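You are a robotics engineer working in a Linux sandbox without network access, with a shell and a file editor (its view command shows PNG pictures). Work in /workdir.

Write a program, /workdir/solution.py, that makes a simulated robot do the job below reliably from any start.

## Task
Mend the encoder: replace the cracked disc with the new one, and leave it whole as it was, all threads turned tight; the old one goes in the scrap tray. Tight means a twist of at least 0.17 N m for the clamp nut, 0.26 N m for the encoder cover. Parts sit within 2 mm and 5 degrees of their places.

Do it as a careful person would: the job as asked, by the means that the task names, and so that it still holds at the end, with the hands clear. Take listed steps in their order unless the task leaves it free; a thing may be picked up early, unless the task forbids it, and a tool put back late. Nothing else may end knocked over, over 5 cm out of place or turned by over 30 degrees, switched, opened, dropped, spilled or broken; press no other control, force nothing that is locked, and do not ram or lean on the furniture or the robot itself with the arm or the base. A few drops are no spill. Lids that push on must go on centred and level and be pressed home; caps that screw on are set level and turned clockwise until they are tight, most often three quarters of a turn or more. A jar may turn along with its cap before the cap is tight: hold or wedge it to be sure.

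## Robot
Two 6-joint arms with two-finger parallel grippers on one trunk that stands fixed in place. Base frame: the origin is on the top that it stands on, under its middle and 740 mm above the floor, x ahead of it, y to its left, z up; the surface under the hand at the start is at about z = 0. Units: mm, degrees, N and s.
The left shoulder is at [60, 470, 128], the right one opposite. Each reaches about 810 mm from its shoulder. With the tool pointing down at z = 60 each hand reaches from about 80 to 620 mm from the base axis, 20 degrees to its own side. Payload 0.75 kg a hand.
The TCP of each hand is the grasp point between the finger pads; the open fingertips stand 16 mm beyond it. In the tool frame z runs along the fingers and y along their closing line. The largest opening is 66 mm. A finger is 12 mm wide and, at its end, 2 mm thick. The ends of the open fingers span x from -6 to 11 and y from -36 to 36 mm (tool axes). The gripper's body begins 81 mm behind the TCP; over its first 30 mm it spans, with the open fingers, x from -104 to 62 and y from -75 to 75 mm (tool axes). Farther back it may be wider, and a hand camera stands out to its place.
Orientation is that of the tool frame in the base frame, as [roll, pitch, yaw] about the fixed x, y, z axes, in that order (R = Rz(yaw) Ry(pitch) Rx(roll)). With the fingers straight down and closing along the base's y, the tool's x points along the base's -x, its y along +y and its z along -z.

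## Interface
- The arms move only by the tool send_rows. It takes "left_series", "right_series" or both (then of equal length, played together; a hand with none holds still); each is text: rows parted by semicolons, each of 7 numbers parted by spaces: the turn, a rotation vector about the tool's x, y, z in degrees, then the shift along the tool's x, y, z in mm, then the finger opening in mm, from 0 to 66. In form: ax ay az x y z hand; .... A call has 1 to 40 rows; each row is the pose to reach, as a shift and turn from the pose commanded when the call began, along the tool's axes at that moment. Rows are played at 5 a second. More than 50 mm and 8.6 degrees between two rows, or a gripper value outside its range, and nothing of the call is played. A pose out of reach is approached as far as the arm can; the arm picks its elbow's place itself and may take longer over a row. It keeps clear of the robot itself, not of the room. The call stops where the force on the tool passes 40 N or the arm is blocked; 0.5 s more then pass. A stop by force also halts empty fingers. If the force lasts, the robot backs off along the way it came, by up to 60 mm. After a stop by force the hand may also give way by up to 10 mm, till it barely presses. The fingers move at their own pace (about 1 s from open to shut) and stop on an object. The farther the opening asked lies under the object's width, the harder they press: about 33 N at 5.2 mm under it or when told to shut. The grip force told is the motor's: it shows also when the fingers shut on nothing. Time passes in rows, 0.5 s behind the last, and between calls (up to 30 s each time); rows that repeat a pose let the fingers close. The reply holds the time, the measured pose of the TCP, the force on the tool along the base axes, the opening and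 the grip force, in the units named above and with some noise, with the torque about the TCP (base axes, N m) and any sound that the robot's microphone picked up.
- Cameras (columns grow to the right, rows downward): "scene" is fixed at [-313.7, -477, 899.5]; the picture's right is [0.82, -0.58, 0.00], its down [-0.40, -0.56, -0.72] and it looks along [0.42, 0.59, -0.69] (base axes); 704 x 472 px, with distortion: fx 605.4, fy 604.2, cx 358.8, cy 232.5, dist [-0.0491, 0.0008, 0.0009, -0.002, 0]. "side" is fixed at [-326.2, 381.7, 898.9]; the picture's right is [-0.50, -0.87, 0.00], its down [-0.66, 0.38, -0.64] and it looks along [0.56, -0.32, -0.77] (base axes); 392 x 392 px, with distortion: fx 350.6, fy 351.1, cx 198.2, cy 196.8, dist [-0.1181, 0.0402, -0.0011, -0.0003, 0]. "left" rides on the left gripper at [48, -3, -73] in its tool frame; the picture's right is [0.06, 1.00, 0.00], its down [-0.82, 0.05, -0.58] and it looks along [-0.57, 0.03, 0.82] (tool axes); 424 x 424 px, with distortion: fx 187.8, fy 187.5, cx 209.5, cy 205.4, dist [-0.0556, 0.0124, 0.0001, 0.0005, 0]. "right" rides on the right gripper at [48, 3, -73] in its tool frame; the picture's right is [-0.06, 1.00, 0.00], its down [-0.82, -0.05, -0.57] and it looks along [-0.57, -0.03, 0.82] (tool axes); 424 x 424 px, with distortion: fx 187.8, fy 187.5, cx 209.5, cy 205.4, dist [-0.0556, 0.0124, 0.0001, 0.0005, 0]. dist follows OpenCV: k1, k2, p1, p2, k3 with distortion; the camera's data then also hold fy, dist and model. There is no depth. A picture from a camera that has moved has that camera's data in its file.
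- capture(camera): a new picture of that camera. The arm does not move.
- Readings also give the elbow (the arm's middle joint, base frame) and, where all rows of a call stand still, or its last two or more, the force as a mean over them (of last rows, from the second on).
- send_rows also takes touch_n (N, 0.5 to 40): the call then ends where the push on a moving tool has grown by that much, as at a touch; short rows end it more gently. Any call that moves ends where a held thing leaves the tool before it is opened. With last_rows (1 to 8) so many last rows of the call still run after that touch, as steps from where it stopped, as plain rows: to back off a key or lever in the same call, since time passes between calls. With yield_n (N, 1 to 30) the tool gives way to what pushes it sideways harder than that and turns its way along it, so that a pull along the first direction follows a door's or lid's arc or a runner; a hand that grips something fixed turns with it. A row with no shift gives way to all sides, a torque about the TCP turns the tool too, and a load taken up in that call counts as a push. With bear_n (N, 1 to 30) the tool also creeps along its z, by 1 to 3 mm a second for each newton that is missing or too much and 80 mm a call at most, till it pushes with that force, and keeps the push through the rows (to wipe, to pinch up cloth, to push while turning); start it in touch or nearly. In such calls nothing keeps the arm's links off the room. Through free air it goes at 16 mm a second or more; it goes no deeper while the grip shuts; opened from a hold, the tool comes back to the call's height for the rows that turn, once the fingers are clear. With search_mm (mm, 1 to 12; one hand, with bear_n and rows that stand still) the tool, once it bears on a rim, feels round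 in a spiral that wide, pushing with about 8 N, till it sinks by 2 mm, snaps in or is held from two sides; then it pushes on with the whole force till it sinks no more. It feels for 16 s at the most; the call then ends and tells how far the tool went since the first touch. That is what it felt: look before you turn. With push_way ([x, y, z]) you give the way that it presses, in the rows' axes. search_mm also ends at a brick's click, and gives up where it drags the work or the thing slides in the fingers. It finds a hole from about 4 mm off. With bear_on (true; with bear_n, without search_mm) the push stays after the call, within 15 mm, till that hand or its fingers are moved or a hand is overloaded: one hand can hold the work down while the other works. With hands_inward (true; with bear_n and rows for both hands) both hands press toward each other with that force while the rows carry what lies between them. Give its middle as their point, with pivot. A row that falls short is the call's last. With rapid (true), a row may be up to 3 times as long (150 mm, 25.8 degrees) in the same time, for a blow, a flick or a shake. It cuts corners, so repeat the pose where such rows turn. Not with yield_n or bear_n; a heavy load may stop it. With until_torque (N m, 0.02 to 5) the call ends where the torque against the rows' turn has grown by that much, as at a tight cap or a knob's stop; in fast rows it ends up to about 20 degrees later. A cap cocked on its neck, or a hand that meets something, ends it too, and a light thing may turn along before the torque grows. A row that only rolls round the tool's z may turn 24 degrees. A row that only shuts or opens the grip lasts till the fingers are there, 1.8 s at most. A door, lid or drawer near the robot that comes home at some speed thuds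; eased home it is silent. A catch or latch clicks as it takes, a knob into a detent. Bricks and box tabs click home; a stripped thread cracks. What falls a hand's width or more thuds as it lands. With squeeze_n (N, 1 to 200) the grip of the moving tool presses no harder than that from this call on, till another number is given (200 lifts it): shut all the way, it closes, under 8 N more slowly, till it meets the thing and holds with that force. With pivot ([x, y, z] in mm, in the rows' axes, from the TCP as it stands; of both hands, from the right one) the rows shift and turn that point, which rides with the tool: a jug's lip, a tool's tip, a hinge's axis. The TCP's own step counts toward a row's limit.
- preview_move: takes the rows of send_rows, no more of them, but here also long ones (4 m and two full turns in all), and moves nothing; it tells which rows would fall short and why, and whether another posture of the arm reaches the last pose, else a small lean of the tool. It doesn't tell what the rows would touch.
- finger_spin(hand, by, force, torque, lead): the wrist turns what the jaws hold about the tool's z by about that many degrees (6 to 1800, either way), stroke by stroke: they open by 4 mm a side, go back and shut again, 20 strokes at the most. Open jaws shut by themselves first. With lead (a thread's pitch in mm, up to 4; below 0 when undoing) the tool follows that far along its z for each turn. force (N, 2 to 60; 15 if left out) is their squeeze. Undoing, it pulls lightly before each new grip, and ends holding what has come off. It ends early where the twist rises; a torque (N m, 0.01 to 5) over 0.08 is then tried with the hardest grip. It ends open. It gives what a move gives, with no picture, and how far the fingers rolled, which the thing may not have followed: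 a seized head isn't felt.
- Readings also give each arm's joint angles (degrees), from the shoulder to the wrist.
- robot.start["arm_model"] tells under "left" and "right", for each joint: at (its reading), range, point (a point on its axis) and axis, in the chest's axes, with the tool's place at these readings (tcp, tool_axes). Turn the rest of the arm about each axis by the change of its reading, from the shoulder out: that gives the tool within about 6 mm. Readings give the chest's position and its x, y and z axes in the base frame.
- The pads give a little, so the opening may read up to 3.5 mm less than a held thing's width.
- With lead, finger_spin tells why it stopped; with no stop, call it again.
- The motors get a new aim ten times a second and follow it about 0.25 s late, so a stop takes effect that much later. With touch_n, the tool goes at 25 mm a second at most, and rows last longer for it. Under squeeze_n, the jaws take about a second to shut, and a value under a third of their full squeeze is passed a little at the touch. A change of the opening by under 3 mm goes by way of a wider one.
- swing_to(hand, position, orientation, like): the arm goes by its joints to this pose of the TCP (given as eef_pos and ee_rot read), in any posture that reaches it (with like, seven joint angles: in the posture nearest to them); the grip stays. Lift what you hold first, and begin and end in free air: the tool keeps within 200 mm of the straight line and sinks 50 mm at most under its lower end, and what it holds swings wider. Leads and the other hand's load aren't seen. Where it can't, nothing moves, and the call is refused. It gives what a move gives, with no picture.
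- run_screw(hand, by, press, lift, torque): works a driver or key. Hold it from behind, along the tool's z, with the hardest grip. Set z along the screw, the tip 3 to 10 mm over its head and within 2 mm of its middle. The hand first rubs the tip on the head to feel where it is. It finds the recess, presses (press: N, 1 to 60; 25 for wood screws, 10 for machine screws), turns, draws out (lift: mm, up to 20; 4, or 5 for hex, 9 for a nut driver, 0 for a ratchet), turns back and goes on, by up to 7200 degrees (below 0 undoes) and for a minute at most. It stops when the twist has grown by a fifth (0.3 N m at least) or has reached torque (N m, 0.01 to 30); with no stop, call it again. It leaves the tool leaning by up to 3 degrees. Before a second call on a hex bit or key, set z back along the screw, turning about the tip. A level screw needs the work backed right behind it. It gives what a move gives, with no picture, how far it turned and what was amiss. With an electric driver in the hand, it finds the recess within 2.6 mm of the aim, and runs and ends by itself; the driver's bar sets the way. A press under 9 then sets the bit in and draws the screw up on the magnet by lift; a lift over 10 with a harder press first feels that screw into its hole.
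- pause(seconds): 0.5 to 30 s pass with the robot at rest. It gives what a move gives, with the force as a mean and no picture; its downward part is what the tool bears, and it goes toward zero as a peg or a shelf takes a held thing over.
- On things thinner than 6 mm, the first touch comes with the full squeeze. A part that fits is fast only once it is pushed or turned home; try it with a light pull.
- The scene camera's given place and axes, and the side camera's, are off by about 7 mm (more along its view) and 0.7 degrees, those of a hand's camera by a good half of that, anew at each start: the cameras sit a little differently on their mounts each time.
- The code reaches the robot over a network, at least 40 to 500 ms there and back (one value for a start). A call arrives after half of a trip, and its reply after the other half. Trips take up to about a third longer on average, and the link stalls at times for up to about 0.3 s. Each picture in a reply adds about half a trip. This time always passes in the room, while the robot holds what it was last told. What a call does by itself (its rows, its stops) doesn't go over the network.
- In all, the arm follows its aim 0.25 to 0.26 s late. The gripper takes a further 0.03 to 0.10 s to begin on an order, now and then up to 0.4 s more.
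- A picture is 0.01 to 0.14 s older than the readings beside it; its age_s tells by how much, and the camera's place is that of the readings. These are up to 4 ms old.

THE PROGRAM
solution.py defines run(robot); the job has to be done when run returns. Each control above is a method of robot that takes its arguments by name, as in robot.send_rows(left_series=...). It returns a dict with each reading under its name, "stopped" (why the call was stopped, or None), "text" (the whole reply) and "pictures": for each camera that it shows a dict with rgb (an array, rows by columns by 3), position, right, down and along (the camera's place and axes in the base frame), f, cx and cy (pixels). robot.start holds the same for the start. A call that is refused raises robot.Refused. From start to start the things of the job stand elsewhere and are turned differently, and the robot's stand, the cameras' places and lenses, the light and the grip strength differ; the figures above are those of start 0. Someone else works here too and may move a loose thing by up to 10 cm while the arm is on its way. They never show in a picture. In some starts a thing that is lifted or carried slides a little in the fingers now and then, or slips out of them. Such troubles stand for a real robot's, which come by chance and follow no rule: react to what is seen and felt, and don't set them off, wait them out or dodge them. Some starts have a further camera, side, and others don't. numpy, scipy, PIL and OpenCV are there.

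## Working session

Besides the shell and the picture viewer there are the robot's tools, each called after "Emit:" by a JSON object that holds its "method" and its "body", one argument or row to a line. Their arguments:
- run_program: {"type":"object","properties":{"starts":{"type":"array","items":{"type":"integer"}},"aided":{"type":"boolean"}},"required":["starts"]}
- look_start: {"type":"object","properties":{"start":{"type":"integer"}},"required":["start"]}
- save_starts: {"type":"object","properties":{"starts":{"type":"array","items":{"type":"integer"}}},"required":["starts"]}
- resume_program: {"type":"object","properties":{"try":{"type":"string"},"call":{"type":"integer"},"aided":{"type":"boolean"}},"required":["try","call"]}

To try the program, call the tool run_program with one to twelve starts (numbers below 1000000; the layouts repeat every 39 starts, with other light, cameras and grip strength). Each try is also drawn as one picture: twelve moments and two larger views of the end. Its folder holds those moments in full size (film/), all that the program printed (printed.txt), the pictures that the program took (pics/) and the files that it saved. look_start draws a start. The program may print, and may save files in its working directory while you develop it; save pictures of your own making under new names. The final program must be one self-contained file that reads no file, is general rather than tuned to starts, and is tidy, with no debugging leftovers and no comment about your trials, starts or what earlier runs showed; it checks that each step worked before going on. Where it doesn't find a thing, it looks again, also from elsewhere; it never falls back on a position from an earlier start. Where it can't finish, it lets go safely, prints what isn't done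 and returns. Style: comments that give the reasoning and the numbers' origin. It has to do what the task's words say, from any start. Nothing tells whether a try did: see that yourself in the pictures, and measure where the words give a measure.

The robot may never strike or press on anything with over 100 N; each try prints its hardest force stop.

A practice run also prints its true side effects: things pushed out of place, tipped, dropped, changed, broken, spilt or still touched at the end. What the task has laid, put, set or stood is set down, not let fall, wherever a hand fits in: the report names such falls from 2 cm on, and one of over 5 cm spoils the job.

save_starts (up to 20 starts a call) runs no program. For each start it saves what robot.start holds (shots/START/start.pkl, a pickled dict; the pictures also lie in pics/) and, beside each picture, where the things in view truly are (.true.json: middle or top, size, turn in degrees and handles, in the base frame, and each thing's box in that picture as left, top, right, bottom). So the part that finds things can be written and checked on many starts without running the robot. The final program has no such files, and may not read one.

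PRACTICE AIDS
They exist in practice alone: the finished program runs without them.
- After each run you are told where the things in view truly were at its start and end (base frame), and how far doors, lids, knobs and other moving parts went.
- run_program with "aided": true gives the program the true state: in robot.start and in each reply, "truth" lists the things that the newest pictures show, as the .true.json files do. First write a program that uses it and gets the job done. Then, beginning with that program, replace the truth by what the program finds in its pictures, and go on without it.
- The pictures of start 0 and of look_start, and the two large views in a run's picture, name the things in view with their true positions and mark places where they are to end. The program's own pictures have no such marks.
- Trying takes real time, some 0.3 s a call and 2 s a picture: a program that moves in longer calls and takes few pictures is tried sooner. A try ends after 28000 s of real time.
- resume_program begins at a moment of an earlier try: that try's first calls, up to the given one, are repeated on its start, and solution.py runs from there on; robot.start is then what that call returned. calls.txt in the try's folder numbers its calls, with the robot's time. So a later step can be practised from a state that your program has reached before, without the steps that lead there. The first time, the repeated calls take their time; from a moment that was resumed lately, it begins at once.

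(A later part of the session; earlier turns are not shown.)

```bash
cd /workdir; cat src/4_table.py src/6_scene.py
```

```text
# ----------------------------------------------------- the table from above

CELL = 2.0  # of a map that covers the left arm's reach
GRID = np.stack(np.meshgrid(np.arange(-120, 500, CELL), np.arange(-260, 540, CELL)), -1)
LEAFLET_WIDTH = 420  # an A3 sheet, which leans back by half its height


def from_above(view, image, height):
    """The image laid onto the map at this height, and where that is seen."""
    pixels = view.project(np.dstack([GRID, np.full(GRID.shape[:2], height)]))
    return sample(image, pixels), sample(view.open, pixels) > 0.99


def edge_field(view, layer, height):
    """On the map, the way in which a layer rises; about 1 long at any edge."""
    flat, seen = from_above(view, view.layers[layer], height)
    slope = np.dstack([cv2.Sobel(flat, -1, 1, 0), cv2.Sobel(flat, -1, 0, 1)]) / 8
    return slope * seen[..., None] / (norm(slope, axis=2, keepdims=True) + 6), seen


def offsets_within(radius):
    """The offsets (mm) of the cells of a filter that reaches this far."""
    line = CELL * np.arange(-(radius // CELL), radius // CELL + 1)
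    return np.stack(np.meshgrid(line, line), -1)


def correlate(image, kernel):
    return cv2.filter2D(np.float32(image), -1, np.float32(kernel), borderType=cv2.BORDER_CONSTANT)


def peaks(score, count):
    """The best places on a map, 30 mm or more apart, as (score, place)."""
    score, found = score.copy(), []
    for _ in range(count):
        best = np.unravel_index(score.argmax(), score.shape)
        found.append((score[best], GRID[best]))
        score[norm(GRID - GRID[best], axis=2) < 30] = -np.inf
    return found


def ring_votes(view, shape, table):
    """For each cell, how well the shape's rings show if it stands there."""
    votes = 0
    for radius, z, layer, sign in shape.rings:
        if sign and z > 0:  # a ring on its very foot is hidden from above
            field, _ = edge_field(view, layer, table + z)
            offsets = offsets_within(radius + 4)
            ring = np.exp(-((norm(offsets, axis=2) - radius) / CELL) ** 2)
            kernel = -sign * unit(offsets) * (ring / ring.sum())[..., None]
            votes += sum(correlate(field[..., k], kernel[..., k]) for k in (0, 1))
    return votes / sum(z > 0 for _, z, *_ in shape.rings)


def find_leaflet(views, table):
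    """The middle of the leaflet's foot, x away from the robot; None if unseen.

    Its foot is the one long edge on the table with white on the far side.
    """
    fields, seen = zip(*(edge_field(view, LIGHT, table) for view in views))
    field = sum(fields) / np.maximum(sum(seen), 1)[..., None]
    offsets, lines = offsets_within(LEAFLET_WIDTH / 2), []
    for angle in np.arange(-40, 41, 1.5):
        axes = rotation((0, 0, angle))[:2, :2]
        line = np.exp(-(offsets @ axes[:, 0] / 4) ** 2)
        score, place = peaks(correlate(field @ axes[:, 0], line / line.sum())
                             * (GRID[..., 0] > 100), 1)[0]
        lines.append((score, shift(*place, table) @ turn(z=angle)))
    score, foot = max(lines, key=lambda line: line[0])
    return foot if score > 0.12 else None


def find_colour(views, test, height, radius):
    """The middle of the round patch that passes a colour test, or None."""
    total = count = 0
    for view in views:
        rgb, seen = from_above(view, view.rgb, height)
        total, count = total + seen * np.where(test(*rgb.transpose(2, 0, 1)), 1, -1), count + seen
    # The colour counts for within the radius and against around it, so that the
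    # rim decides when the middle is hidden. Hidden cells have no say.
    distance = norm(offsets_within(1.6 * radius), axis=2) / radius
    inner = np.clip(4 * (1 - distance), 0, 1)
    outer = np.clip(4 * (distance - 1), 0, 1) * (distance < 1.6)
    vote = total / np.maximum(count, 1)
    filled = correlate(np.maximum(vote, 0), inner / inner.sum())
    score, place = peaks(np.where(filled > 0.15, correlate(vote, inner - 0.5 * outer), -np.inf), 1)[0]
    return place if np.isfinite(score) else None


def is_red(r, g, b):
    """The tray. The orange of the cover and of its pictures has more green than blue."""
    return (r > 1.7 * g + 10) & (g - b < 0.15 * (r - b))


def is_blue(r, g, b):
    return b > 1.35 * r + 15


def bare_table(views, table):
    """The cells that some view shows as plain grey, with no edge on them."""
    bare = np.zeros(GRID.shape[:2], bool)
    for view in views:
        rgb, seen = from_above(view, cv2.GaussianBlur(view.rgb, (0, 0), 1), table)
        light = rgb.mean(2) + 1
        slope = np.hypot(cv2.Sobel(light, -1, 1, 0), cv2.Sobel(light, -1, 0, 1)) / 8
        plain = seen & (slope < 0.025 * light)
        tint = rgb / light[..., None]
        # The light colours the grey: take it from the palest plain cells.
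        paleness = norm(tint - 1, axis=2)
        grey = plain & (paleness <= np.percentile(paleness[plain], 30))
        bare |= (plain & (norm(tint - np.median(tint[grey], 0), axis=2) < 0.1)
                 & (light > 0.55 * np.median(light[grey])))
    return bare


# ------------------------------------------------------------------- scene

# Places (radius, bearing) round the arm's base from which the hand camera sees
# all the table that the arm reaches; the fingertips pass over the leaflet.
LOOKOUTS = (180, -45), (180, -100), (320, -80), (440, -72)
LOOKOUT_HEIGHT = 295
HOVER = 45  # over a grip, the fingertips then clear the part by 20 mm or more
GOOD_MATCH = 0.5  # true fits have 0.7 or more of their outline on edges, false ones 0.3
FAIR_MATCH = 0.38  # enough where the place is known, or a nearer look will decide


def hand_points(opening):
    """Points on the fingers, the rail, the motor and the camera, in tool axes."""
    fingers = [(x, side * (opening / 2 + bulge), z) for side in (-1, 1)
               for z, bulge, *edges in ((15.5, 2, -2, 8), (0, 10, -8, 11), (-20, 17, -15, 15),
                                        (-40, 25, -22, 19), (-60, 32, -28, 23)) for x in edges]
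    rail = [(x, y, -81) for x in (-30, 30) for y in range(-75, 76, 25)]
    motor = [(x, y, z) for x in (-104, -80, -55) for y in (-25, 0, 25) for z in (-81, -135)]
    camera = [(x, y, -58) for x in (40, 62) for y in (-22, 0, 22)]
    return np.array(fingers + rail + motor + camera, float)


def nominal_hold(part):
    """A part's pose in tool axes. What is to be turned lies on the wrist's axis."""
    return shift(0 if part.threaded else PAD_MIDDLE, 0, part.grip) @ FLIP


def swung(part, hold, angle):
    """The hold, with the part swung round the line between the pads."""
    waist = pose(apply(hold, (0, 0, part.waist)))
    return waist @ turn(y=angle) @ inv(waist) @ hold


def swing_of(hold):
    return np.degrees(np.arctan2(-hold[0, 2], -hold[2, 2]))


def toppled_nuts(place, table):
    """The poses in which the nut can rest here other than upright."""
    return [shift(*place, table + NUT.height) @ FLIP] + [
        shift(*place, table + NUT.radius) @ turn(z=angle) @ turn(y=90) @ shift(z=-NUT.waist)
        for angle in range(0, 360, 30)]


class Scene:
    """Where things are, and the looking that keeps this true."""

    def __init__(self, arm):
        self.arm = arm
        self.stand = None    # the encoder as the arm was calibrated on it
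        self.encoder = None  # the encoder as last seen from close by
        self.leaflet = self.tray = self.carrier = self.bare = None
        self.fitted = {part: part.seat for part in (OLD_DISC, NUT, COVER)}  # heights
        self.lying = {}      # the poses of loose parts
        self.gripped = None  # the held part's pose in tool axes when the fingers shut,
        self.in_hand = None  # and as last seen

    @property
    def table(self):
        return self.stand[2, 3]

    def over(self, place, height, roll=0):
        return self.arm.facing(shift(*place, height), roll) @ FLIP

    def lookouts(self, roll=0):
        return [self.over(self.arm.base + radius * rotation((0, 0, bearing))[:2, 0],
                          LOOKOUT_HEIGHT, roll) for radius, bearing in LOOKOUTS]

    def look_from(self, tool):
        self.arm.travel(tool)
        return self.arm.look()

    def survey(self):
        """Find the encoder, calibrate the arm on it, and map the table."""
        arm, views, sightings = self.arm, [], []

        def sight(tool):
            view = self.look_from(tool)
            views.append(view)
            _, place = peaks(ring_votes(view, CLOSED_ENCODER, 0), 1)[0]
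            # The plate is square, so a quarter turn of guesses covers all.
            guesses = [shift(*place) @ turn(z=angle) for angle in (0, -36, -18, 18, 36)]
            frame, match = locate(view, CLOSED_ENCODER, guesses, (10, 10, 20), (30, 30, 30, 5, 5, 30))
            if match > 0.6:
                sightings.append((view.joints, inv(view.pose) @ frame))

        for roll in 0, 40, -40:
            if not sightings:
                for tool in self.lookouts(roll):
                    sight(tool)
        if not sightings:
            raise Trouble("the encoder is not to be seen")
        # Close views from three sides tell the wrist's offsets apart.
        place = arm.calibrate(sightings)[:2, 3]
        for roll in 90, -30, -150:
            sight(self.over(place, TRAVEL_HEIGHT, roll))
        self.stand = self.encoder = arm.calibrate(sightings)
        for view in views:
            view.pose = arm.forward(view.joints + arm.offsets)[0] @ arm.mount
        views = views[:-3]
        self.leaflet = find_leaflet(views, self.table)
        self.tray = find_colour(views, is_red, self.table + 14, 62)
        self.carrier = find_colour(views, is_blue, self.table + 6, 38)
        self.bare = bare_table(views, self.table)
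        fits = [fit for fit in (self.spot(view, NEW_DISC, FAIR_MATCH) for view in views) if fit]
        if fits:
            self.lying[NEW_DISC] = max(fits, key=lambda fit: fit[1])[0]

    def in_front(self, but=None):
        """The round things that may hide others, with their poses."""
        things = [(part.shape, self.encoder @ shift(z=z))
                  for part, z in self.fitted.items() if part is not but]
        if self.arm.holding not in (None, but, *self.fitted):
            things.append((self.arm.holding.shape, self.arm.tool @ self.in_hand))
        return things

    def see_encoder(self, view):
        expected = pose(self.encoder[:3, 3], self.stand[:3, :3])
        hiding = self.in_front() + [(BOARD, self.encoder)]
        frame, match = locate(view, HOUSING, [expected], (6, 6, 6), (3, 3, 3, 0.4, 0.4, 1),
                              covered_by=hiding)
        if match < GOOD_MATCH:
            raise Trouble("the encoder doesn't show clearly")
        # Parts that sit on the axis show 0.5 mm beyond it, as seen from the camera.
        self.encoder = shift(*-0.5 * self.arm.tool[:3, 0]) @ frame

    def measure_height(self, view, part, least=GOOD_MATCH):
        """Measure how high a part sits on the encoder's axis; False if it doesn't show."""
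        self.see_encoder(view)
        frame, match = locate(view, part.shape, [self.encoder @ shift(z=self.fitted[part])],
                              (1.5, 1.5, 8), (0.4, 0.4, 5, 0.5, 0.5, 0.01))
        if match > least:
            self.fitted[part] = (inv(self.encoder) @ frame)[2, 3]
        return match > least

    def see_fitted(self, view, part):
        """A fitted part's pose. If glare hides it, the housing and its last height tell."""
        self.measure_height(view, part, FAIR_MATCH)
        return self.encoder @ shift(z=self.fitted[part])

    def see_held(self, view):
        """Measure the held part's pose, for it may have slid; False if it doesn't show."""
        part, tool = self.arm.holding, self.arm.tool
        # The pads centre it and square it across their closing line, tool y. It can
        # only slide toward their tips, and swing round the place where they press.
        changes = [(slide, swing) for slide in np.arange(0, part.height - part.grip + TIP, 9)
                   for swing in (0, -8, 8, -16, 16, -24, 24, -32, 32)[:5 if slide else 9]]
        if abs(swing_of(self.gripped)) > 30:  # too little of its outline shows to tell them apart
            del changes[1:]
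        fits = []
        for slide, swing in changes:
            guess = tool @ shift(z=slide) @ swung(part, self.gripped, swing)
            frame, match = locate(view, part.shape, [guess], (5, 2, 7),
                                  (3, 1, 3, 1, 3 if swing else 1, 0.01), tool[:3, :3])
            # A round part looks much alike either way, so a change must fit clearly better.
            fits.append((match - 0.08 * bool(swing) - abs(swing) / 400 - slide / 200, frame))
        match, frame = max(fits, key=lambda fit: fit[0])
        if match > FAIR_MATCH:
            self.in_hand = inv(tool) @ frame
        return match > FAIR_MATCH

    def held_loosely(self):
        """Whether the part has slid too far for the fingers to press it home."""
        slid = apply(self.in_hand - self.gripped, (0, 0, self.arm.holding.waist))
        return norm(slid) > 6 or abs(swing_of(self.in_hand)) > 22

    def fit_lying(self, view, part, frame, least=GOOD_MATCH):
        """Fit a part near this pose; a disc may lean on something by 15 degrees."""
        guesses, doubt = [frame], (1, 1, 12 if 45 < tilt(frame) < 135 else 0.01)
        if not part.threaded:
            doubt = 8, 8, 0.01
            guesses += [shift(*frame[:2, 3], self.table + 6) @ turn(z=angle) @ turn(x=11)
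                        @ turn(z=-angle) for angle in range(0, 360, 60)]
        frame, match = locate(view, part.shape, guesses, (6, 6, 8), (10, 10, 4, *doubt),
                              covered_by=self.in_front() + [(HOUSING, self.encoder)])
        beside = norm(apply(frame, (0, 0, part.waist))[:2] - self.encoder[:2, 3]) > 64
        if match > least and beside and looks_warm(view, part, frame) == part.warm:
            return frame, match
        return None

    def see_lying(self, view, part):
        fit = self.fit_lying(view, part, self.lying[part])
        if not fit:
            raise Trouble(f"the {part.name} is no longer where it was")
        self.lying[part] = fit[0]
        return fit[0]

    def spot(self, view, part, least=GOOD_MATCH):
        """The best fit of a part anywhere on the table in this view, or None."""
        votes = ring_votes(view, part.shape, self.table)
        votes[self.off_table()] = -1
        for other, frame in self.lying.items():
            if other is not part:
                votes[norm(GRID - frame[:2, 3], axis=2) < 15] = -1
        fits = []
        for vote, place in peaks(votes, 3):
            if vote > 0.1:
                rests = toppled_nuts(place, self.table) if part is NUT else []
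                fits += [self.fit_lying(view, part, frame, least)
                         for frame in [shift(*place, self.table)] + rests]
        # Of so many toppled poses, one may fit as well as the upright one by chance.
        return max(filter(None, fits), key=lambda fit: fit[1] - 0.05 * (tilt(fit[0]) > 45),
                   default=None)

    def lose(self, part):
        """Give a part up for missing from the encoder; the search for it begins there."""
        self.lying[part] = self.encoder @ shift(z=self.fitted.pop(part))

    def back_on_axis(self, view, part):
        """Whether a part that slipped over the encoder has slid back onto it."""
        self.fitted[part] = part.loose
        if not self.measure_height(view, part):
            del self.fitted[part]
        return part in self.fitted

    def find(self, part):
        """Look for a loose part where it last was, and then all over the table."""
        def leads():
            if part in self.lying:
                yield self.lying.pop(part)
            for tool in self.lookouts(0) + self.lookouts(50) + self.lookouts(-50):
                fit = self.spot(self.look_from(tool), part, FAIR_MATCH)
                if fit:
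                    yield fit[0]

        for lead in leads():
            for roll in 0, 40:
                tool = self.arm.overhead(self.over(lead[:2, 3], 0, roll))
                view = self.look_from(tool)
                if norm(lead[:2, 3] - self.encoder[:2, 3]) < 50 and self.back_on_axis(view, part):
                    return
                fit = self.spot(view, part)
                if fit:
                    self.lying[part] = fit[0]
                    return
        raise Trouble(f"the {part.name} is not to be seen")

    def find_tray(self):
        """Look at the tray past the old disc, until it shows where it is expected."""
        def leads():
            for _ in range(2):
                if self.tray is not None:
                    yield self.tray
            for bearing in -75, -90, -62:
                yield self.arm.base + 560 * rotation((0, 0, bearing))[:2, 0]
                if self.tray is not None:
                    yield self.tray

        for place in leads():
            # The camera sees freely along the fingers; leaning out, they reach.
            view = self.look_from(self.over(place, self.table) @ turn(y=-30) @ shift(-40, 0, -210))
            if self.arm.holding:
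                view.mask(self.arm.holding.shape, self.arm.tool @ self.in_hand)
            else:
                view.mask(OLD_DISC.shape, self.lying[OLD_DISC])
            self.tray = find_colour([view], is_red, self.table + 14, 62)
            if self.tray is not None and norm(self.tray - place) < 25:
                return
        raise Trouble("the scrap tray is not to be seen")

    def off_table(self):
        """The map's cells under the leaflet, the robot, and the encoder with its brass gland."""
        cells = np.dstack([GRID, np.full(GRID.shape[:2], self.table)])
        taken = self.from_leaflet(cells) < 0
        for place, radius in (self.encoder[:2, 3], 64), ((0, 0), 50), (self.arm.base, 80):
            taken |= norm(GRID - place, axis=2) < radius
        return taken

    def from_leaflet(self, points):
        """How far points are from the leaflet's face; below 0 inside it."""
        if self.leaflet is None:
            return np.full(points.shape[:-1], np.inf)
        x, y, z = np.moveaxis(apply(inv(self.leaflet), points), -1, 0)
        # Its middle is only roughly known along its foot, hence the extra width.
        return np.maximum(0.9 * (0.5 * z - x), abs(y) - LEAFLET_WIDTH / 2 - 40)

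    def obstacles(self, but):
        """Upright cylinders round all that stands about: place, radius, top."""
        things = [((0, 0), 50, 60), ((0, 0), 28, 600),                # the robot's mast
                  (self.arm.base, 105, 12), (self.arm.base, 55, 130),  # the arm's foot
                  (self.encoder[:2, 3], 64, 35), (self.encoder[:2, 3], 50, 54),  # gland, body
                  (self.encoder[:2, 3], 35, 71), (self.encoder[:2, 3], 13, 111)]  # disc, nut
        if self.carrier is not None:
            things += [(self.carrier, 39, 6), (self.carrier, 11, 22)]  # plate and peg
        if self.tray is not None and but is not OLD_DISC:
            things.append((self.tray, 82, 24))
        return things + [(frame[:2, 3], part.radius, part.height)
                         for part, frame in self.lying.items() if part is not but]

    def clearance(self, tool, part):
        """The least gap between the hand, open for this part, and other things."""
        local = hand_points(part.opening)
        points = apply(tool, local)
        gaps = [np.maximum(norm(points[:, :2] - place, axis=1) - radius,
                           points[:, 2] - self.table - top)
                for place, radius, top in self.obstacles(part)]
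        gaps.append((abs(apply(inv(self.encoder), points)) - (PLATE, PLATE, 6)).max(1))
        # Only the fingertips are meant to come near the table.
        over_table = points[:, 2] - self.table + np.where(local[:, 2] < 0, -8, 0)
        return np.min(gaps + [self.from_leaflet(points), np.where(over_table < 0, over_table, 99)])

    def free_places(self, part):
        """Places for a part on bare table, with room round it, near ones first."""
        free = self.bare & ~self.off_table()
        for place, radius, _ in self.obstacles(part) + [(self.encoder[:2, 3], 88, 6)]:  # the plate
            free &= norm(GRID - place, axis=2) > radius
        room = cv2.distanceTransform(np.uint8(free), cv2.DIST_L2, 5) * CELL - part.radius
        # Nearer its base or its mast the arm is in its own way; 25 mm of room
        # is ample for the fingers and the map's errors.
        reach = norm(GRID - self.arm.base, axis=2)
        handy = (reach > 190) & (reach < 480) & (norm(GRID, axis=2) > 125) & (room > 10)
        score = (np.minimum(room, 25) + 0.1 * np.minimum(norm(GRID, axis=2), 190)
                 - 0.03 * norm(GRID - self.encoder[:2, 3], axis=2))
        return [place for value, place in peaks(np.where(handy, score, -np.inf), 12)
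                if np.isfinite(value)]
```

```bash
cd /workdir; cat src/7_job.py; cat dev/tail.py; cat dev/off.py; cat dev/mk.sh
```

```text
# --------------------------------------------------------------------- job

STROKE = 300      # of the wrist's 350 degrees
TRAY_REACH = 566  # the tool still points down there when a disc is over the rim


def raised(tool, by):
    """The tool drawn back along its fingers."""
    return tool @ shift(z=-by)


class Job:
    def __init__(self, robot):
        self.robot = robot
        self.arm = Arm(robot)
        self.scene = Scene(self.arm)
        self.failed_rolls = []  # the wrist's roll at each mishap of the present step

    def tool_for(self, frame, roll, hold):
        """The tool's pose for a part at `frame` that is held as in `hold`."""
        # The part is round, so the tool may go round its axis, to the nearest to upright.
        upright = self.scene.over(frame[:2, 3], 0, roll)
        return untwisted(frame, upright @ hold) @ inv(hold)

    def best_roll(self, part, frame, *holds):
        """A roll of the wrist that keeps the hand clear in these holds; None if none does."""
        tools = {roll: [self.tool_for(frame, roll, hold) for hold in holds]
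                 for roll in range(-160, 161, 10)}
        gaps = {roll: min(self.scene.clearance(tool, part) for tool in tools[roll])
                for roll in tools}

        def cost(roll):
            # A gap of 12 mm is ample. Beyond that, the less roll the better, and
            # the more nearly level the two fingertips are.
            failures = sum(abs(roll - failed) < 25 for failed in self.failed_rolls)
            return (abs(roll) / 30 + 5 * failures - min(gaps[roll], 12)
                    + 20 * abs(tools[roll][0][2, 1]))

        for roll in sorted(tools, key=cost):
            if gaps[roll] > 0 and all(abs(tool[2, 1]) < 0.28  # the sine of 16 degrees
                                      and self.arm.reaches(raised(tool, HOVER), tool)
                                      for tool in tools[roll]):
                return roll
        return None

    def surround(self, part, roll, hold, see):
        """Bring the open fingers round a part, which `see` finds in a view."""
        arm = self.arm
        for _ in range(4):
            goal = self.tool_for(see(arm.look(), part), roll, hold)
            miss = (inv(goal) @ arm.tool)[:3, 3]
            if norm(miss) < 8:
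                return arm.move(goal, within=1.2)
            if norm(miss[:2]) > 3:  # line up above it first
                arm.move(raised(arm.tool, max(0, HOVER + miss[2])))
                arm.move(raised(goal, HOVER), within=2)
            arm.lower(goal)
            if arm.tool[2, 3] - goal[2, 3] > 6:
                raise Trouble(f"the fingers met something on their way to the {part.name}")
        raise Trouble(f"the hand doesn't settle round the {part.name}")

    def surround_fitted(self, part, roll):
        arm, scene = self.arm, self.scene
        goal = self.tool_for(scene.encoder @ shift(z=scene.fitted[part]), roll, nominal_hold(part))
        arm.open(part.opening)
        if norm(goal[:3, 3] - arm.tool[:3, 3]) > 8:
            arm.travel(raised(goal, HOVER))
        elif abs(roll - arm.roll_now) > 8:
            arm.roll(roll - arm.roll_now)
        self.surround(part, roll, nominal_hold(part), scene.see_fitted)

    def grip_fitted(self, part):
        try:
            self.arm.close_on(part)
        except Trouble:
            self.scene.lose(part)
            raise

    def lift(self, part, hold):
        """Draw the gripped part straight up, and see how it is held."""
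        arm, scene = self.arm, self.scene
        clear = part.entry + 10 - scene.fitted[part] if part in scene.fitted else 25
        scene.in_hand = scene.gripped = hold
        scene.lying[part] = arm.tool @ scene.in_hand
        scene.fitted.pop(part, None)
        if arm.go(shift(z=clear) @ arm.tool, pace=8):
            raise Trouble(f"the {part.name} caught on something")
        arm.move(arm.overhead(arm.tool))
        scene.see_held(arm.look())

    def unscrew(self, part):
        """Turn a part off its thread, and end holding it."""
        arm, scene = self.arm, self.scene
        rise = part.pitch * STROKE / 360
        for _ in range(int((part.loose - part.seat) / rise) + 5):
            self.surround_fitted(part, -STROKE / 2)
            self.grip_fitted(part)
            arm.roll(STROKE, rise)
            scene.fitted[part] = min(scene.fitted[part] + rise, part.loose)
            if scene.fitted[part] > part.loose - 1:
                # The arm is soft: on a thread that still holds, this is a light pull.
                before = arm.tool
                arm.go(raised(before, 5), pace=4)
                if arm.tool[2, 3] - before[2, 3] > 2:
                    return
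                arm.go(raised(arm.tool, -4), pace=4)
        raise Trouble(f"the {part.name} doesn't come off its thread")

    def pick_up(self, part, holds):
        """Take a part from the table, in the first of these holds that has room."""
        arm, scene = self.arm, self.scene
        for hold in holds:
            roll = self.best_roll(part, scene.lying[part], hold)
            if roll is not None:
                arm.travel(raised(self.tool_for(scene.lying[part], roll, hold), HOVER))
                self.surround(part, roll, hold, scene.see_lying)
                arm.close_on(part)
                return self.lift(part, hold)
        raise Trouble(f"the hand can't get at the {part.name}")

    def turn_up(self, part):
        """Turn a toppled nut back: the hand leans one way to take it, the other to set it down."""
        # Gripped nearer the tips than usual, for these must stay off the table.
        out = 5 if tilt(self.scene.lying[part]) < 135 else 9
        self.pick_up(part, [shift(PAD_MIDDLE, 0, out) @ swung(part, nominal_hold(part), way * swing)
                            for swing in range(45, 181, 15) for way in (-1, 1)])
        self.set_aside(part)

    def fetch(self, part):
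        """Get a part into the hand, from the encoder or from the table."""
        arm, scene = self.arm, self.scene
        hold = nominal_hold(part)
        if arm.holding is part:
            return
        if part not in scene.fitted:
            arm.open(part.opening)
            scene.find(part)
        if part not in scene.fitted:
            for _ in range(3):
                if tilt(scene.lying[part]) > 45:
                    self.turn_up(part)
            # A leaning disc needs a leaning hand, or else one that grips it askew.
            return self.pick_up(part, [swung(part, hold, swing) for swing in (0, -7, 7, -14, 14)])
        if part.threaded:
            self.unscrew(part)
        else:
            self.surround_fitted(part, 0)
            self.grip_fitted(part)
        self.lift(part, hold)

    def let_go(self, part):
        """Open, and draw back far enough to see the part whole."""
        self.arm.open(part.opening)
        self.arm.go(raised(self.arm.tool, HOVER), pace=15)

    def set_down(self, part, frame, roll, rest=0):
        """Lower the held part till it stands at this pose, or `rest` degrees short of it."""
        arm, scene = self.arm, self.scene

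        def goal():
            return self.tool_for(frame, roll, swung(part, scene.in_hand, -rest))

        arm.travel(shift(z=HOVER) @ goal())
        scene.see_held(arm.look())
        arm.move(shift(z=HOVER) @ goal(), within=3)
        arm.lower(goal(), beyond=15)  # the table's height is known to 6 mm or so
        if arm.tool[2, 3] - goal()[2, 3] > 10:
            scene.see_held(arm.look())
        if arm.tool[2, 3] - goal()[2, 3] > 10:
            scene.bare &= norm(GRID - frame[:2, 3], axis=2) > part.radius
            raise Trouble(f"something lies where the {part.name} was to go")
        standing = arm.tool @ scene.in_hand
        scene.lying[part] = standing if abs(rest) > 45 else shift(*standing[:2, 3], frame[2, 3])
        self.let_go(part)
        scene.see_lying(arm.look(), part)

    def set_aside(self, part):
        """Set the held part on a free place, as nearly upright as the hand can lean."""
        scene = self.scene
        swing = swing_of(scene.in_hand)
        way, places = np.sign(swing), scene.free_places(part)
        # The nut rights itself from up to 30 degrees. Failing that, it is laid on
        # its side, so that the hand can take it again leaning by 45 degrees.
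        for rest in [angle for angle in (0, 8, 16) if angle < abs(swing) + 1] + [90] * (part is NUT):
            holds = [swung(part, scene.in_hand, -way * rest)]
            if rest == 90:
                holds.append(swung(part, scene.in_hand, -swing - way * 45))
            for place in places:
                frame = shift(*place, scene.table)
                roll = self.best_roll(part, frame, *holds)
                if roll is not None:
                    return self.set_down(part, frame, roll, way * rest)
        raise Trouble(f"there is no room for the {part.name}")

    def put_on(self, part):
        """Bring the held part over the encoder's axis, slide it down and let go."""
        arm, scene = self.arm, self.scene
        roll = STROKE / 2 if part.threaded else 0

        def tool_at(height):
            return self.tool_for(scene.encoder @ shift(z=height), roll, scene.in_hand)

        def see_foot():
            """Where the part's foot is on the encoder, with both seen in one picture."""
            view = arm.look()
            scene.see_encoder(view)
            seen = scene.see_held(view)
            return (inv(scene.encoder) @ arm.tool @ scene.in_hand)[:3, 3], seen

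        def slid_on():
            # On the shaft's tip the nut stands 4 mm too high, and would fall off.
            foot, _ = see_foot()
            return foot[2] < part.loose + 2.2 and norm(foot[:2]) < 2

        if scene.held_loosely():
            raise Trouble(f"the {part.name} has slid in the fingers")
        arm.travel(tool_at(part.entry + HOVER))
        for gap, within in (HOVER, 4), (15, 2), (5, 0.8):
            for _ in range(4):
                arm.move(tool_at(part.entry + gap), within)
                foot, seen = see_foot()
                if scene.held_loosely():
                    raise Trouble(f"the {part.name} has slid in the fingers")
                if seen and norm(foot[:2]) < within + 0.3:
                    break
            if norm(foot[:2]) > within + 2 or not seen:
                raise Trouble(f"the {part.name} doesn't line up with the encoder")
        arm.lower(tool_at(part.loose), beyond=5)
        if not slid_on():  # it stands on an edge, or jams
            arm.feel_down()
            if not slid_on():
                raise Trouble(f"the {part.name} didn't slide on")
        scene.fitted[part] = part.loose
        del scene.lying[part]
        arm.open(part.opening)

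    def screw_home(self, part):
        """Run a part down its thread until it meets its seat."""
        arm, scene = self.arm, self.scene
        sink, binding = part.pitch * STROKE / 360, 0
        for _ in range(int((part.loose - part.seat) / sink) + 6):
            self.surround_fitted(part, STROKE / 2)
            self.grip_fitted(part)
            # Aiming 3 mm too low pushes with 7 N, so that the thread catches.
            push = 3 if scene.fitted[part] > part.loose - 1.5 else 0
            reply = arm.roll(-STROKE, -sink - push, until_torque=0.15)
            # Running free, thread and wrist together show 0.12 N m at most.
            resisted = reply["stopped"] or reply["left_moment"][2] > 0.18
            if resisted and scene.fitted[part] - sink < part.seat + 0.8:
                return
            scene.fitted[part] = max(scene.fitted[part] - sink, part.seat)
            binding = binding + 1 if resisted else 0
            if binding > 1:
                break
        self.unscrew(part)
        self.lift(part, nominal_hold(part))
        raise Trouble(f"the {part.name} doesn't run down its thread")

    def tighten(self, part):
        """Turn a seated part on in small steps; returns the twist reached (N m)."""
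        arm = self.arm

        def step():
            return arm.roll(-4, rest=3)["left_moment"][2]

        # The wrist's friction shows as a torque too: measure it with open fingers.
        self.surround_fitted(part, 90)
        friction = np.mean([step() for _ in range(4)][1:])
        self.grip_fitted(part)
        # Single readings scatter by 0.04 N m, hence the mean of three. The aim is half
        # as much again as the mark; the pads creep on the nut, so that takes many steps.
        twists, reached = [], 0.0
        while len(twists) < 20 and reached < 1.5 * part.tight:
            twists.append(step() - friction)
            reached = max(reached, sum(twists[-3:]) / 3)
        return reached

    # The steps. Each can be begun again after a mishap.

    def get_ready(self):
        arm = self.arm
        park_right_arm(self.robot)
        arm.move(shift(z=max(0, LOOKOUT_HEIGHT - arm.tool[2, 3])) @ arm.tool)
        for tool in self.scene.lookouts():
            arm.travel(tool)
            if arm.find_mount():
                return self.scene.survey()
        raise Trouble("the hand camera doesn't show the fingers")

    def take_off(self, part):
        self.fetch(part)
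        self.set_aside(part)

    def scrap(self, part):
        arm, scene = self.arm, self.scene
        self.fetch(part)
        scene.find_tray()
        # The disc has 22 mm of room or more each way, so it may stop 15 mm short
        # of the tray's middle. Beyond that, the tool leans out to reach.
        out = scene.tray - arm.base
        place = scene.tray - unit(out) * np.clip(norm(out) - TRAY_REACH, 0, 15)
        for lean in 0, 8, 16, 24:
            frame = (shift(*place, scene.table + 4 + part.radius * np.sin(np.radians(lean)))
                     @ turn(*lean * np.cross((*unit(out), 0), (0, 0, 1))))
            roll = self.best_roll(part, frame, scene.in_hand)
            if roll is not None:
                break
        else:
            raise Trouble("the hand can't get into the tray")
        self.set_down(part, frame, roll)
        # The tray is loose too. Within 35 mm of its middle, the disc is inside the rim.
        scene.find_tray()
        if norm(scene.lying[part][:2, 3] - scene.tray) > 35:
            raise Trouble(f"the {part.name} isn't in the tray")

    def fit(self, part):
        arm, scene = self.arm, self.scene
        if part not in scene.fitted:
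            self.fetch(part)
            self.put_on(part)
        if part.threaded:
            self.screw_home(part)
            twist = self.tighten(part)
            print(f"The {part.name} is turned to {twist:.2f} N m.")
            if twist < part.tight:
                raise Trouble(f"the {part.name} isn't tight")
        # With the open fingers still round the part, its height shows to 0.5 mm.
        arm.open(part.opening)
        for _ in range(4):
            if scene.measure_height(arm.look(), part, FAIR_MATCH):
                break
            arm.roll(-np.copysign(70, arm.roll_now))  # glare goes with the way of looking
        else:
            scene.lose(part)
            raise Trouble(f"the {part.name} doesn't show on the encoder")
        if abs(scene.fitted[part] - part.seat) > 1.8:
            self.fetch(part)
            raise Trouble(f"the {part.name} wasn't on its seat")
        self.let_go(part)

    def back_off(self):
        """Get clear above the work; only a part that is off the encoder stays held."""
        arm = self.arm
        if arm.holding is None or arm.holding in self.scene.fitted:
            arm.open(max(arm.opening, min(arm.width + 16, 66)))
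        if arm.tool[2, 3] < TRAVEL_HEIGHT - 10:
            arm.go(shift(z=HOVER) @ arm.tool, pace=15)
            arm.go(arm.overhead(arm.tool))

    def attempt(self, step, *parts):
        """Try a step a few times, getting clear after each mishap; True if it worked."""
        self.failed_rolls = []
        for number in range(8):
            try:
                if number:
                    self.back_off()
                if self.arm.holding and (number % 2 == 0 or self.scene.held_loosely()):
                    self.set_aside(self.arm.holding)  # a new grip may do better
                step(*parts)
                return True
            except (Trouble, self.robot.Refused) as trouble:
                print(f"Mishap: {trouble}.")
                self.failed_rolls.append(self.arm.roll_now)
        return False

    def withdraw(self):
        """End with an empty hand, well above the work."""
        self.back_off()
        if self.arm.holding:
            self.set_aside(self.arm.holding)
        self.arm.travel(self.scene.lookouts()[0])


def run(robot):
    job = Job(robot)
    steps = [("find the things", job.get_ready),
             ("take off the cover", job.take_off, COVER),
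             ("take off the clamp nut", job.take_off, NUT),
             ("scrap the old disc", job.scrap, OLD_DISC),
             ("fit the new disc", job.fit, NEW_DISC),
             ("screw on the clamp nut", job.fit, NUT),
             ("screw on the cover", job.fit, COVER)]
    while steps and job.attempt(*steps[0][1:]):
        del steps[0]
    if not job.attempt(job.withdraw):
        steps.append(("get the hand clear",))
    print(f"Not done: {', '.join(step[0] for step in steps)}." if steps else "Done.")


# ======================= development tail =======================
import os, pickle, sys, time, traceback
np.set_printoptions(precision=2, suppress=True, linewidth=220)
_LOG = []
_N = dict(call=0, pic=0, t=0.0)
_TRUTH = {}
_JOB = []
def log(*a):
    _LOG.append(' '.join(str(x) for x in a))
_names = {id(HOUSING): 'HOUS', id(COVER_SHAPE): 'COVER', id(NUT_SHAPE): 'NUT', id(NEW_DISC_SHAPE): 'DISC', id(OLD_DISC_SHAPE): 'OLD', id(CLOSED_ENCODER): 'CLOSED'}
_locate = locate
_FITS = []
def locate(view, shape, guesses, span, doubt, axes=np.eye(3), covered_by=()):
    frame, match = _locate(view, shape, guesses, span, doubt, axes, covered_by)
    name = _names.get(id(shape), 'FING')
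    log(f"   fit p{_N['pic']} {sys._getframe(1).f_code.co_name} {name} m={match:.2f} at", frame[:3, 3], 'd', (frame[:3, 3] - guesses[0][:3, 3]) @ axes, 'rot', rotvec(frame[:3, :3] @ guesses[0][:3, :3].T) @ axes, f'tilt {tilt(frame):.1f}')
    try:
        e, px, _ = seen_edges(view, shape, frame, covered_by, 4)
        px = px[sample(view.open, px) > .5]
        _FITS.append(dict(pic=view.number if hasattr(view, 'number') else _N['pic'], name=name, match=match, px=px, frame=frame, cam=view.pose.copy(), who=sys._getframe(1).f_code.co_name, guess=guesses[0]))
    except Exception as ex:
        pass
    return frame, match
_look = Arm.look
def look(self):
    v = _look(self); v.number = _N['pic']
    _VIEWS[_N['pic']] = dict(pose=v.pose.copy(), tool=self.tool, width=self.width, joints=self.joints)
    return v
_VIEWS = {}
_PICS = {}
Arm.look = look
class Spy:
    def __init__(s, robot):
        s._r = robot; s.start = robot.start; s.Refused = robot.Refused
    def __getattr__(s, name):
        f = getattr(s._r, name)
        def g(**kw):
            _N['call'] += 1
            r = f(**kw)
            who = '/'.join(sys._getframe(k).f_code.co_name for k in (4, 3, 2) if k < len(traceback.extract_stack()))
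            t = r.get('truth')
            if t:
                for x in (t['things'] if isinstance(t, dict) else t):
                    if any(k in x['name'] for k in ('disc', 'clamp nut', 'encoder cover', 'scrap tray')) and 'centre' in x and (x['name'] not in _TRUTH or norm(np.subtract(x['centre'], _TRUTH[x['name']]['centre'])) > .9 or x['yaw'] != _TRUTH[x['name']]['yaw']):
                        log('   truth', x['name'], x.get('centre'), 'tilt', x.get('tilt'), 'yaw', x.get('yaw'))
                    _TRUTH[x['name']] = x
            if name == 'capture':
                _N['pic'] += 1
                _PICS[_N['pic']] = r['pictures'][kw['camera']]
            elif name == 'preview_move':
                if 'fall short' in r['text']: log(f"c{_N['call']} preview", r['text'][:160].replace('\n', ' '))
            else:
                _N['t'] = r.get('time')
                extra = [l for l in r['text'].split('\n') if not l.startswith(('left_', 'right_', 'chest', 'time', 'left joints allow', 'truth'))]
                ser = kw.get('left_series', '')
                log(f"c{_N['call']} t{r.get('time')} {who} n{ser.count(';') + 1} [{ser.split(';')[-1]}]", {k: v for k, v in kw.items() if 'series' not in k} or '', r.get('left_eef_pos'), 'q6', r['left_joint angles'][6], 'F', r.get('left_contact_force'), 'Mz', r['left_moment'][2], 'w', r.get('left_gripper_width'), r.get('left_gripper_force'), r.get('stopped') or '', [x[:150] for x in extra] or '')
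            return r
        return g
_move = Arm.move
def move(self, goal, within=6.0):
    n = _N['call']; _move(self, goal, within)
    m = inv(goal) @ self.tool
    if _N['call'] > n: log('      move miss', m[:3, 3], f'tilt {tilt(m):.2f} within', within)
Arm.move = move
_PARTS = {p.name: p for p in (COVER, NUT, OLD_DISC, NEW_DISC)}
_SNAP = {}
def _snap(job):
    import copy
    a = {k: v for k, v in job.arm.__dict__.items() if k != 'robot'}; a['holding'] = a['holding'] and a['holding'].name
    s = {k: v for k, v in job.scene.__dict__.items() if k != 'arm'}
    for k in 'fitted', 'lying': s[k] = {p.name: v for p, v in s[k].items()}
    s['bare'] = None if s['bare'] is None else np.packbits(s['bare'])
    _SNAP[_N['call']] = copy.deepcopy((a, s))
def _restore(robot, state):
    a, s = state; job = Job.__new__(Job); job.robot = robot; job.failed_rolls = []
    job.arm = Arm.__new__(Arm); job.arm.__dict__.update(a); job.arm.robot = robot; job.arm.holding = _PARTS.get(a['holding'])
    job.scene = Scene(job.arm); job.scene.__dict__.update(s)
    for k in 'fitted', 'lying': setattr(job.scene, k, {_PARTS[p]: v for p, v in s[k].items()})
    job.scene.bare = np.unpackbits(s['bare'])[:GRID[..., 0].size].reshape(GRID.shape[:2]).astype(bool)
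    return job
for _k in ('pick_up', 'turn_up', 'set_aside', 'fetch', 'set_down', 'put_on', 'screw_home', 'tighten', 'unscrew', 'lift', 'get_ready', 'scrap', 'back_off'):
    def _wrap(k, f):
        def g(self, *a):
            log(f'=== {k}', *[x.name if isinstance(x, Part) else (x[:3, 3] if isinstance(x, np.ndarray) else '' if isinstance(x, list) else x) for x in a], f"(call {_N['call']})")
            if not _JOB: _JOB.append(self)
            _snap(self)
            return f(self, *a)
        return g
    if hasattr(Job, _k): setattr(Job, _k, _wrap(_k, getattr(Job, _k)))
_sf = Scene.measure_height
def measure_height(self, view, part, *a):
    r = _sf(self, view, part, *a); log(f'      height {part.name} {self.fitted[part]:.2f}', r); return r
Scene.measure_height = measure_height
_sh = Scene.see_held
def see_held(self, view, *a):
    n, k = len(_LOG), len(_FITS); r = _sh(self, view, *a)
    fs = _FITS[k:]; ms = ' '.join(f"{f['match']:.2f}" for f in fs); del _LOG[n:]
    if fs: _FITS[k:] = [min(fs, key=lambda f: norm(f['frame'] - self.arm.tool @ self.in_hand))]
    log(f"      in hand p{_N['pic']} {self.arm.holding.name}", r, self.in_hand[:3, 3], rotvec(untwisted(self.in_hand @ FLIP, np.eye(4))[:3, :3]), ms); return r
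Scene.see_held = see_held
_sp = Scene.spot
def spot(self, view, part, *a):
    n, k = len(_LOG), len(_FITS); r = _sp(self, view, part, *a)
    fs = sorted(_FITS[k:], key=lambda f: -f['match']); del _LOG[n:]; _FITS[k:] = fs[:2]
    log(f"   spot p{getattr(view, 'number', '?')} {part.name}", r and (f'{r[1]:.2f}', r[0][:3, 3], r[0][:3, 2]), [(round(f['match'], 2), int(tilt(f['frame'])), f['frame'][:2, 3].round()) for f in fs[:4]]); return r
Scene.spot = spot
_sv = Scene.survey
def survey(self):
    _sv(self); log('   offsets', self.arm.offsets, 'stand', self.stand[:3, 3], 'leaflet', None if self.leaflet is None else (self.leaflet[:3, 3], heading(self.leaflet[:, 0])), 'tray', self.tray, 'carrier', self.carrier, 'lying', {p.name: f[:3, 3] for p, f in self.lying.items()})
Scene.survey = survey
_ft = Scene.find_tray
def find_tray(self):
    _ft(self); log('   tray', self.tray)
Scene.find_tray = find_tray
_print = print
def print(*a):
    log('>>>', *a); _print(*a)
_run = run
def run(robot):
    t = time.process_time()
    try:
        _run(Spy(robot))
    except Exception:
        print(traceback.format_exc()[-900:])
    finally:
        _print('calls', _N['call'], 'pics', _N['pic'], 'time', _N['t'], 'cpu', round(time.process_time() - t))
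        open('log.txt', 'w').write('\n'.join(_LOG) + '\n')
        j = _JOB[0] if _JOB else None
        pickle.dump(dict(snap=_SNAP, fits=_FITS, views=_VIEWS, pics=_PICS, start=robot.start, bare=j and j.scene.bare, mount=j and j.arm.mount, offsets=j and j.arm.offsets), open('dbg.pkl', 'wb'))
"""offline helpers"""
import pickle,sys,glob,numpy as np
src=''.join(open(f).read() for f in sorted(glob.glob('/workdir/src/[1-7]_*.py')))
exec(src)
np.set_printoptions(precision=2, suppress=True, linewidth=200)
def load(run):
    return pickle.load(open(f'/workdir/runs/{run}/dbg.pkl','rb'))
def view_of(D,n):
    v=View(D['pics'][n]); r=D['views'][n]; v.pose=r['pose'].copy(); v.mask_fingers(r['tool'],r['width']); v.tool=r['tool']; return v
PARTS=dict(COVER=COVER,NUT=NUT,DISC=NEW_DISC,OLD=OLD_DISC)
#!/bin/bash
cd /workdir
if [ "$1" = final ]; then cat src/[1-7]_*.py > solution.py; else cat src/[1-7]_*.py dev/tail.py $1 > solution.py; fi
python -c "import ast;ast.parse(open('solution.py').read())" && python -m pyflakes solution.py 2>/dev/null; wc -l solution.py
```

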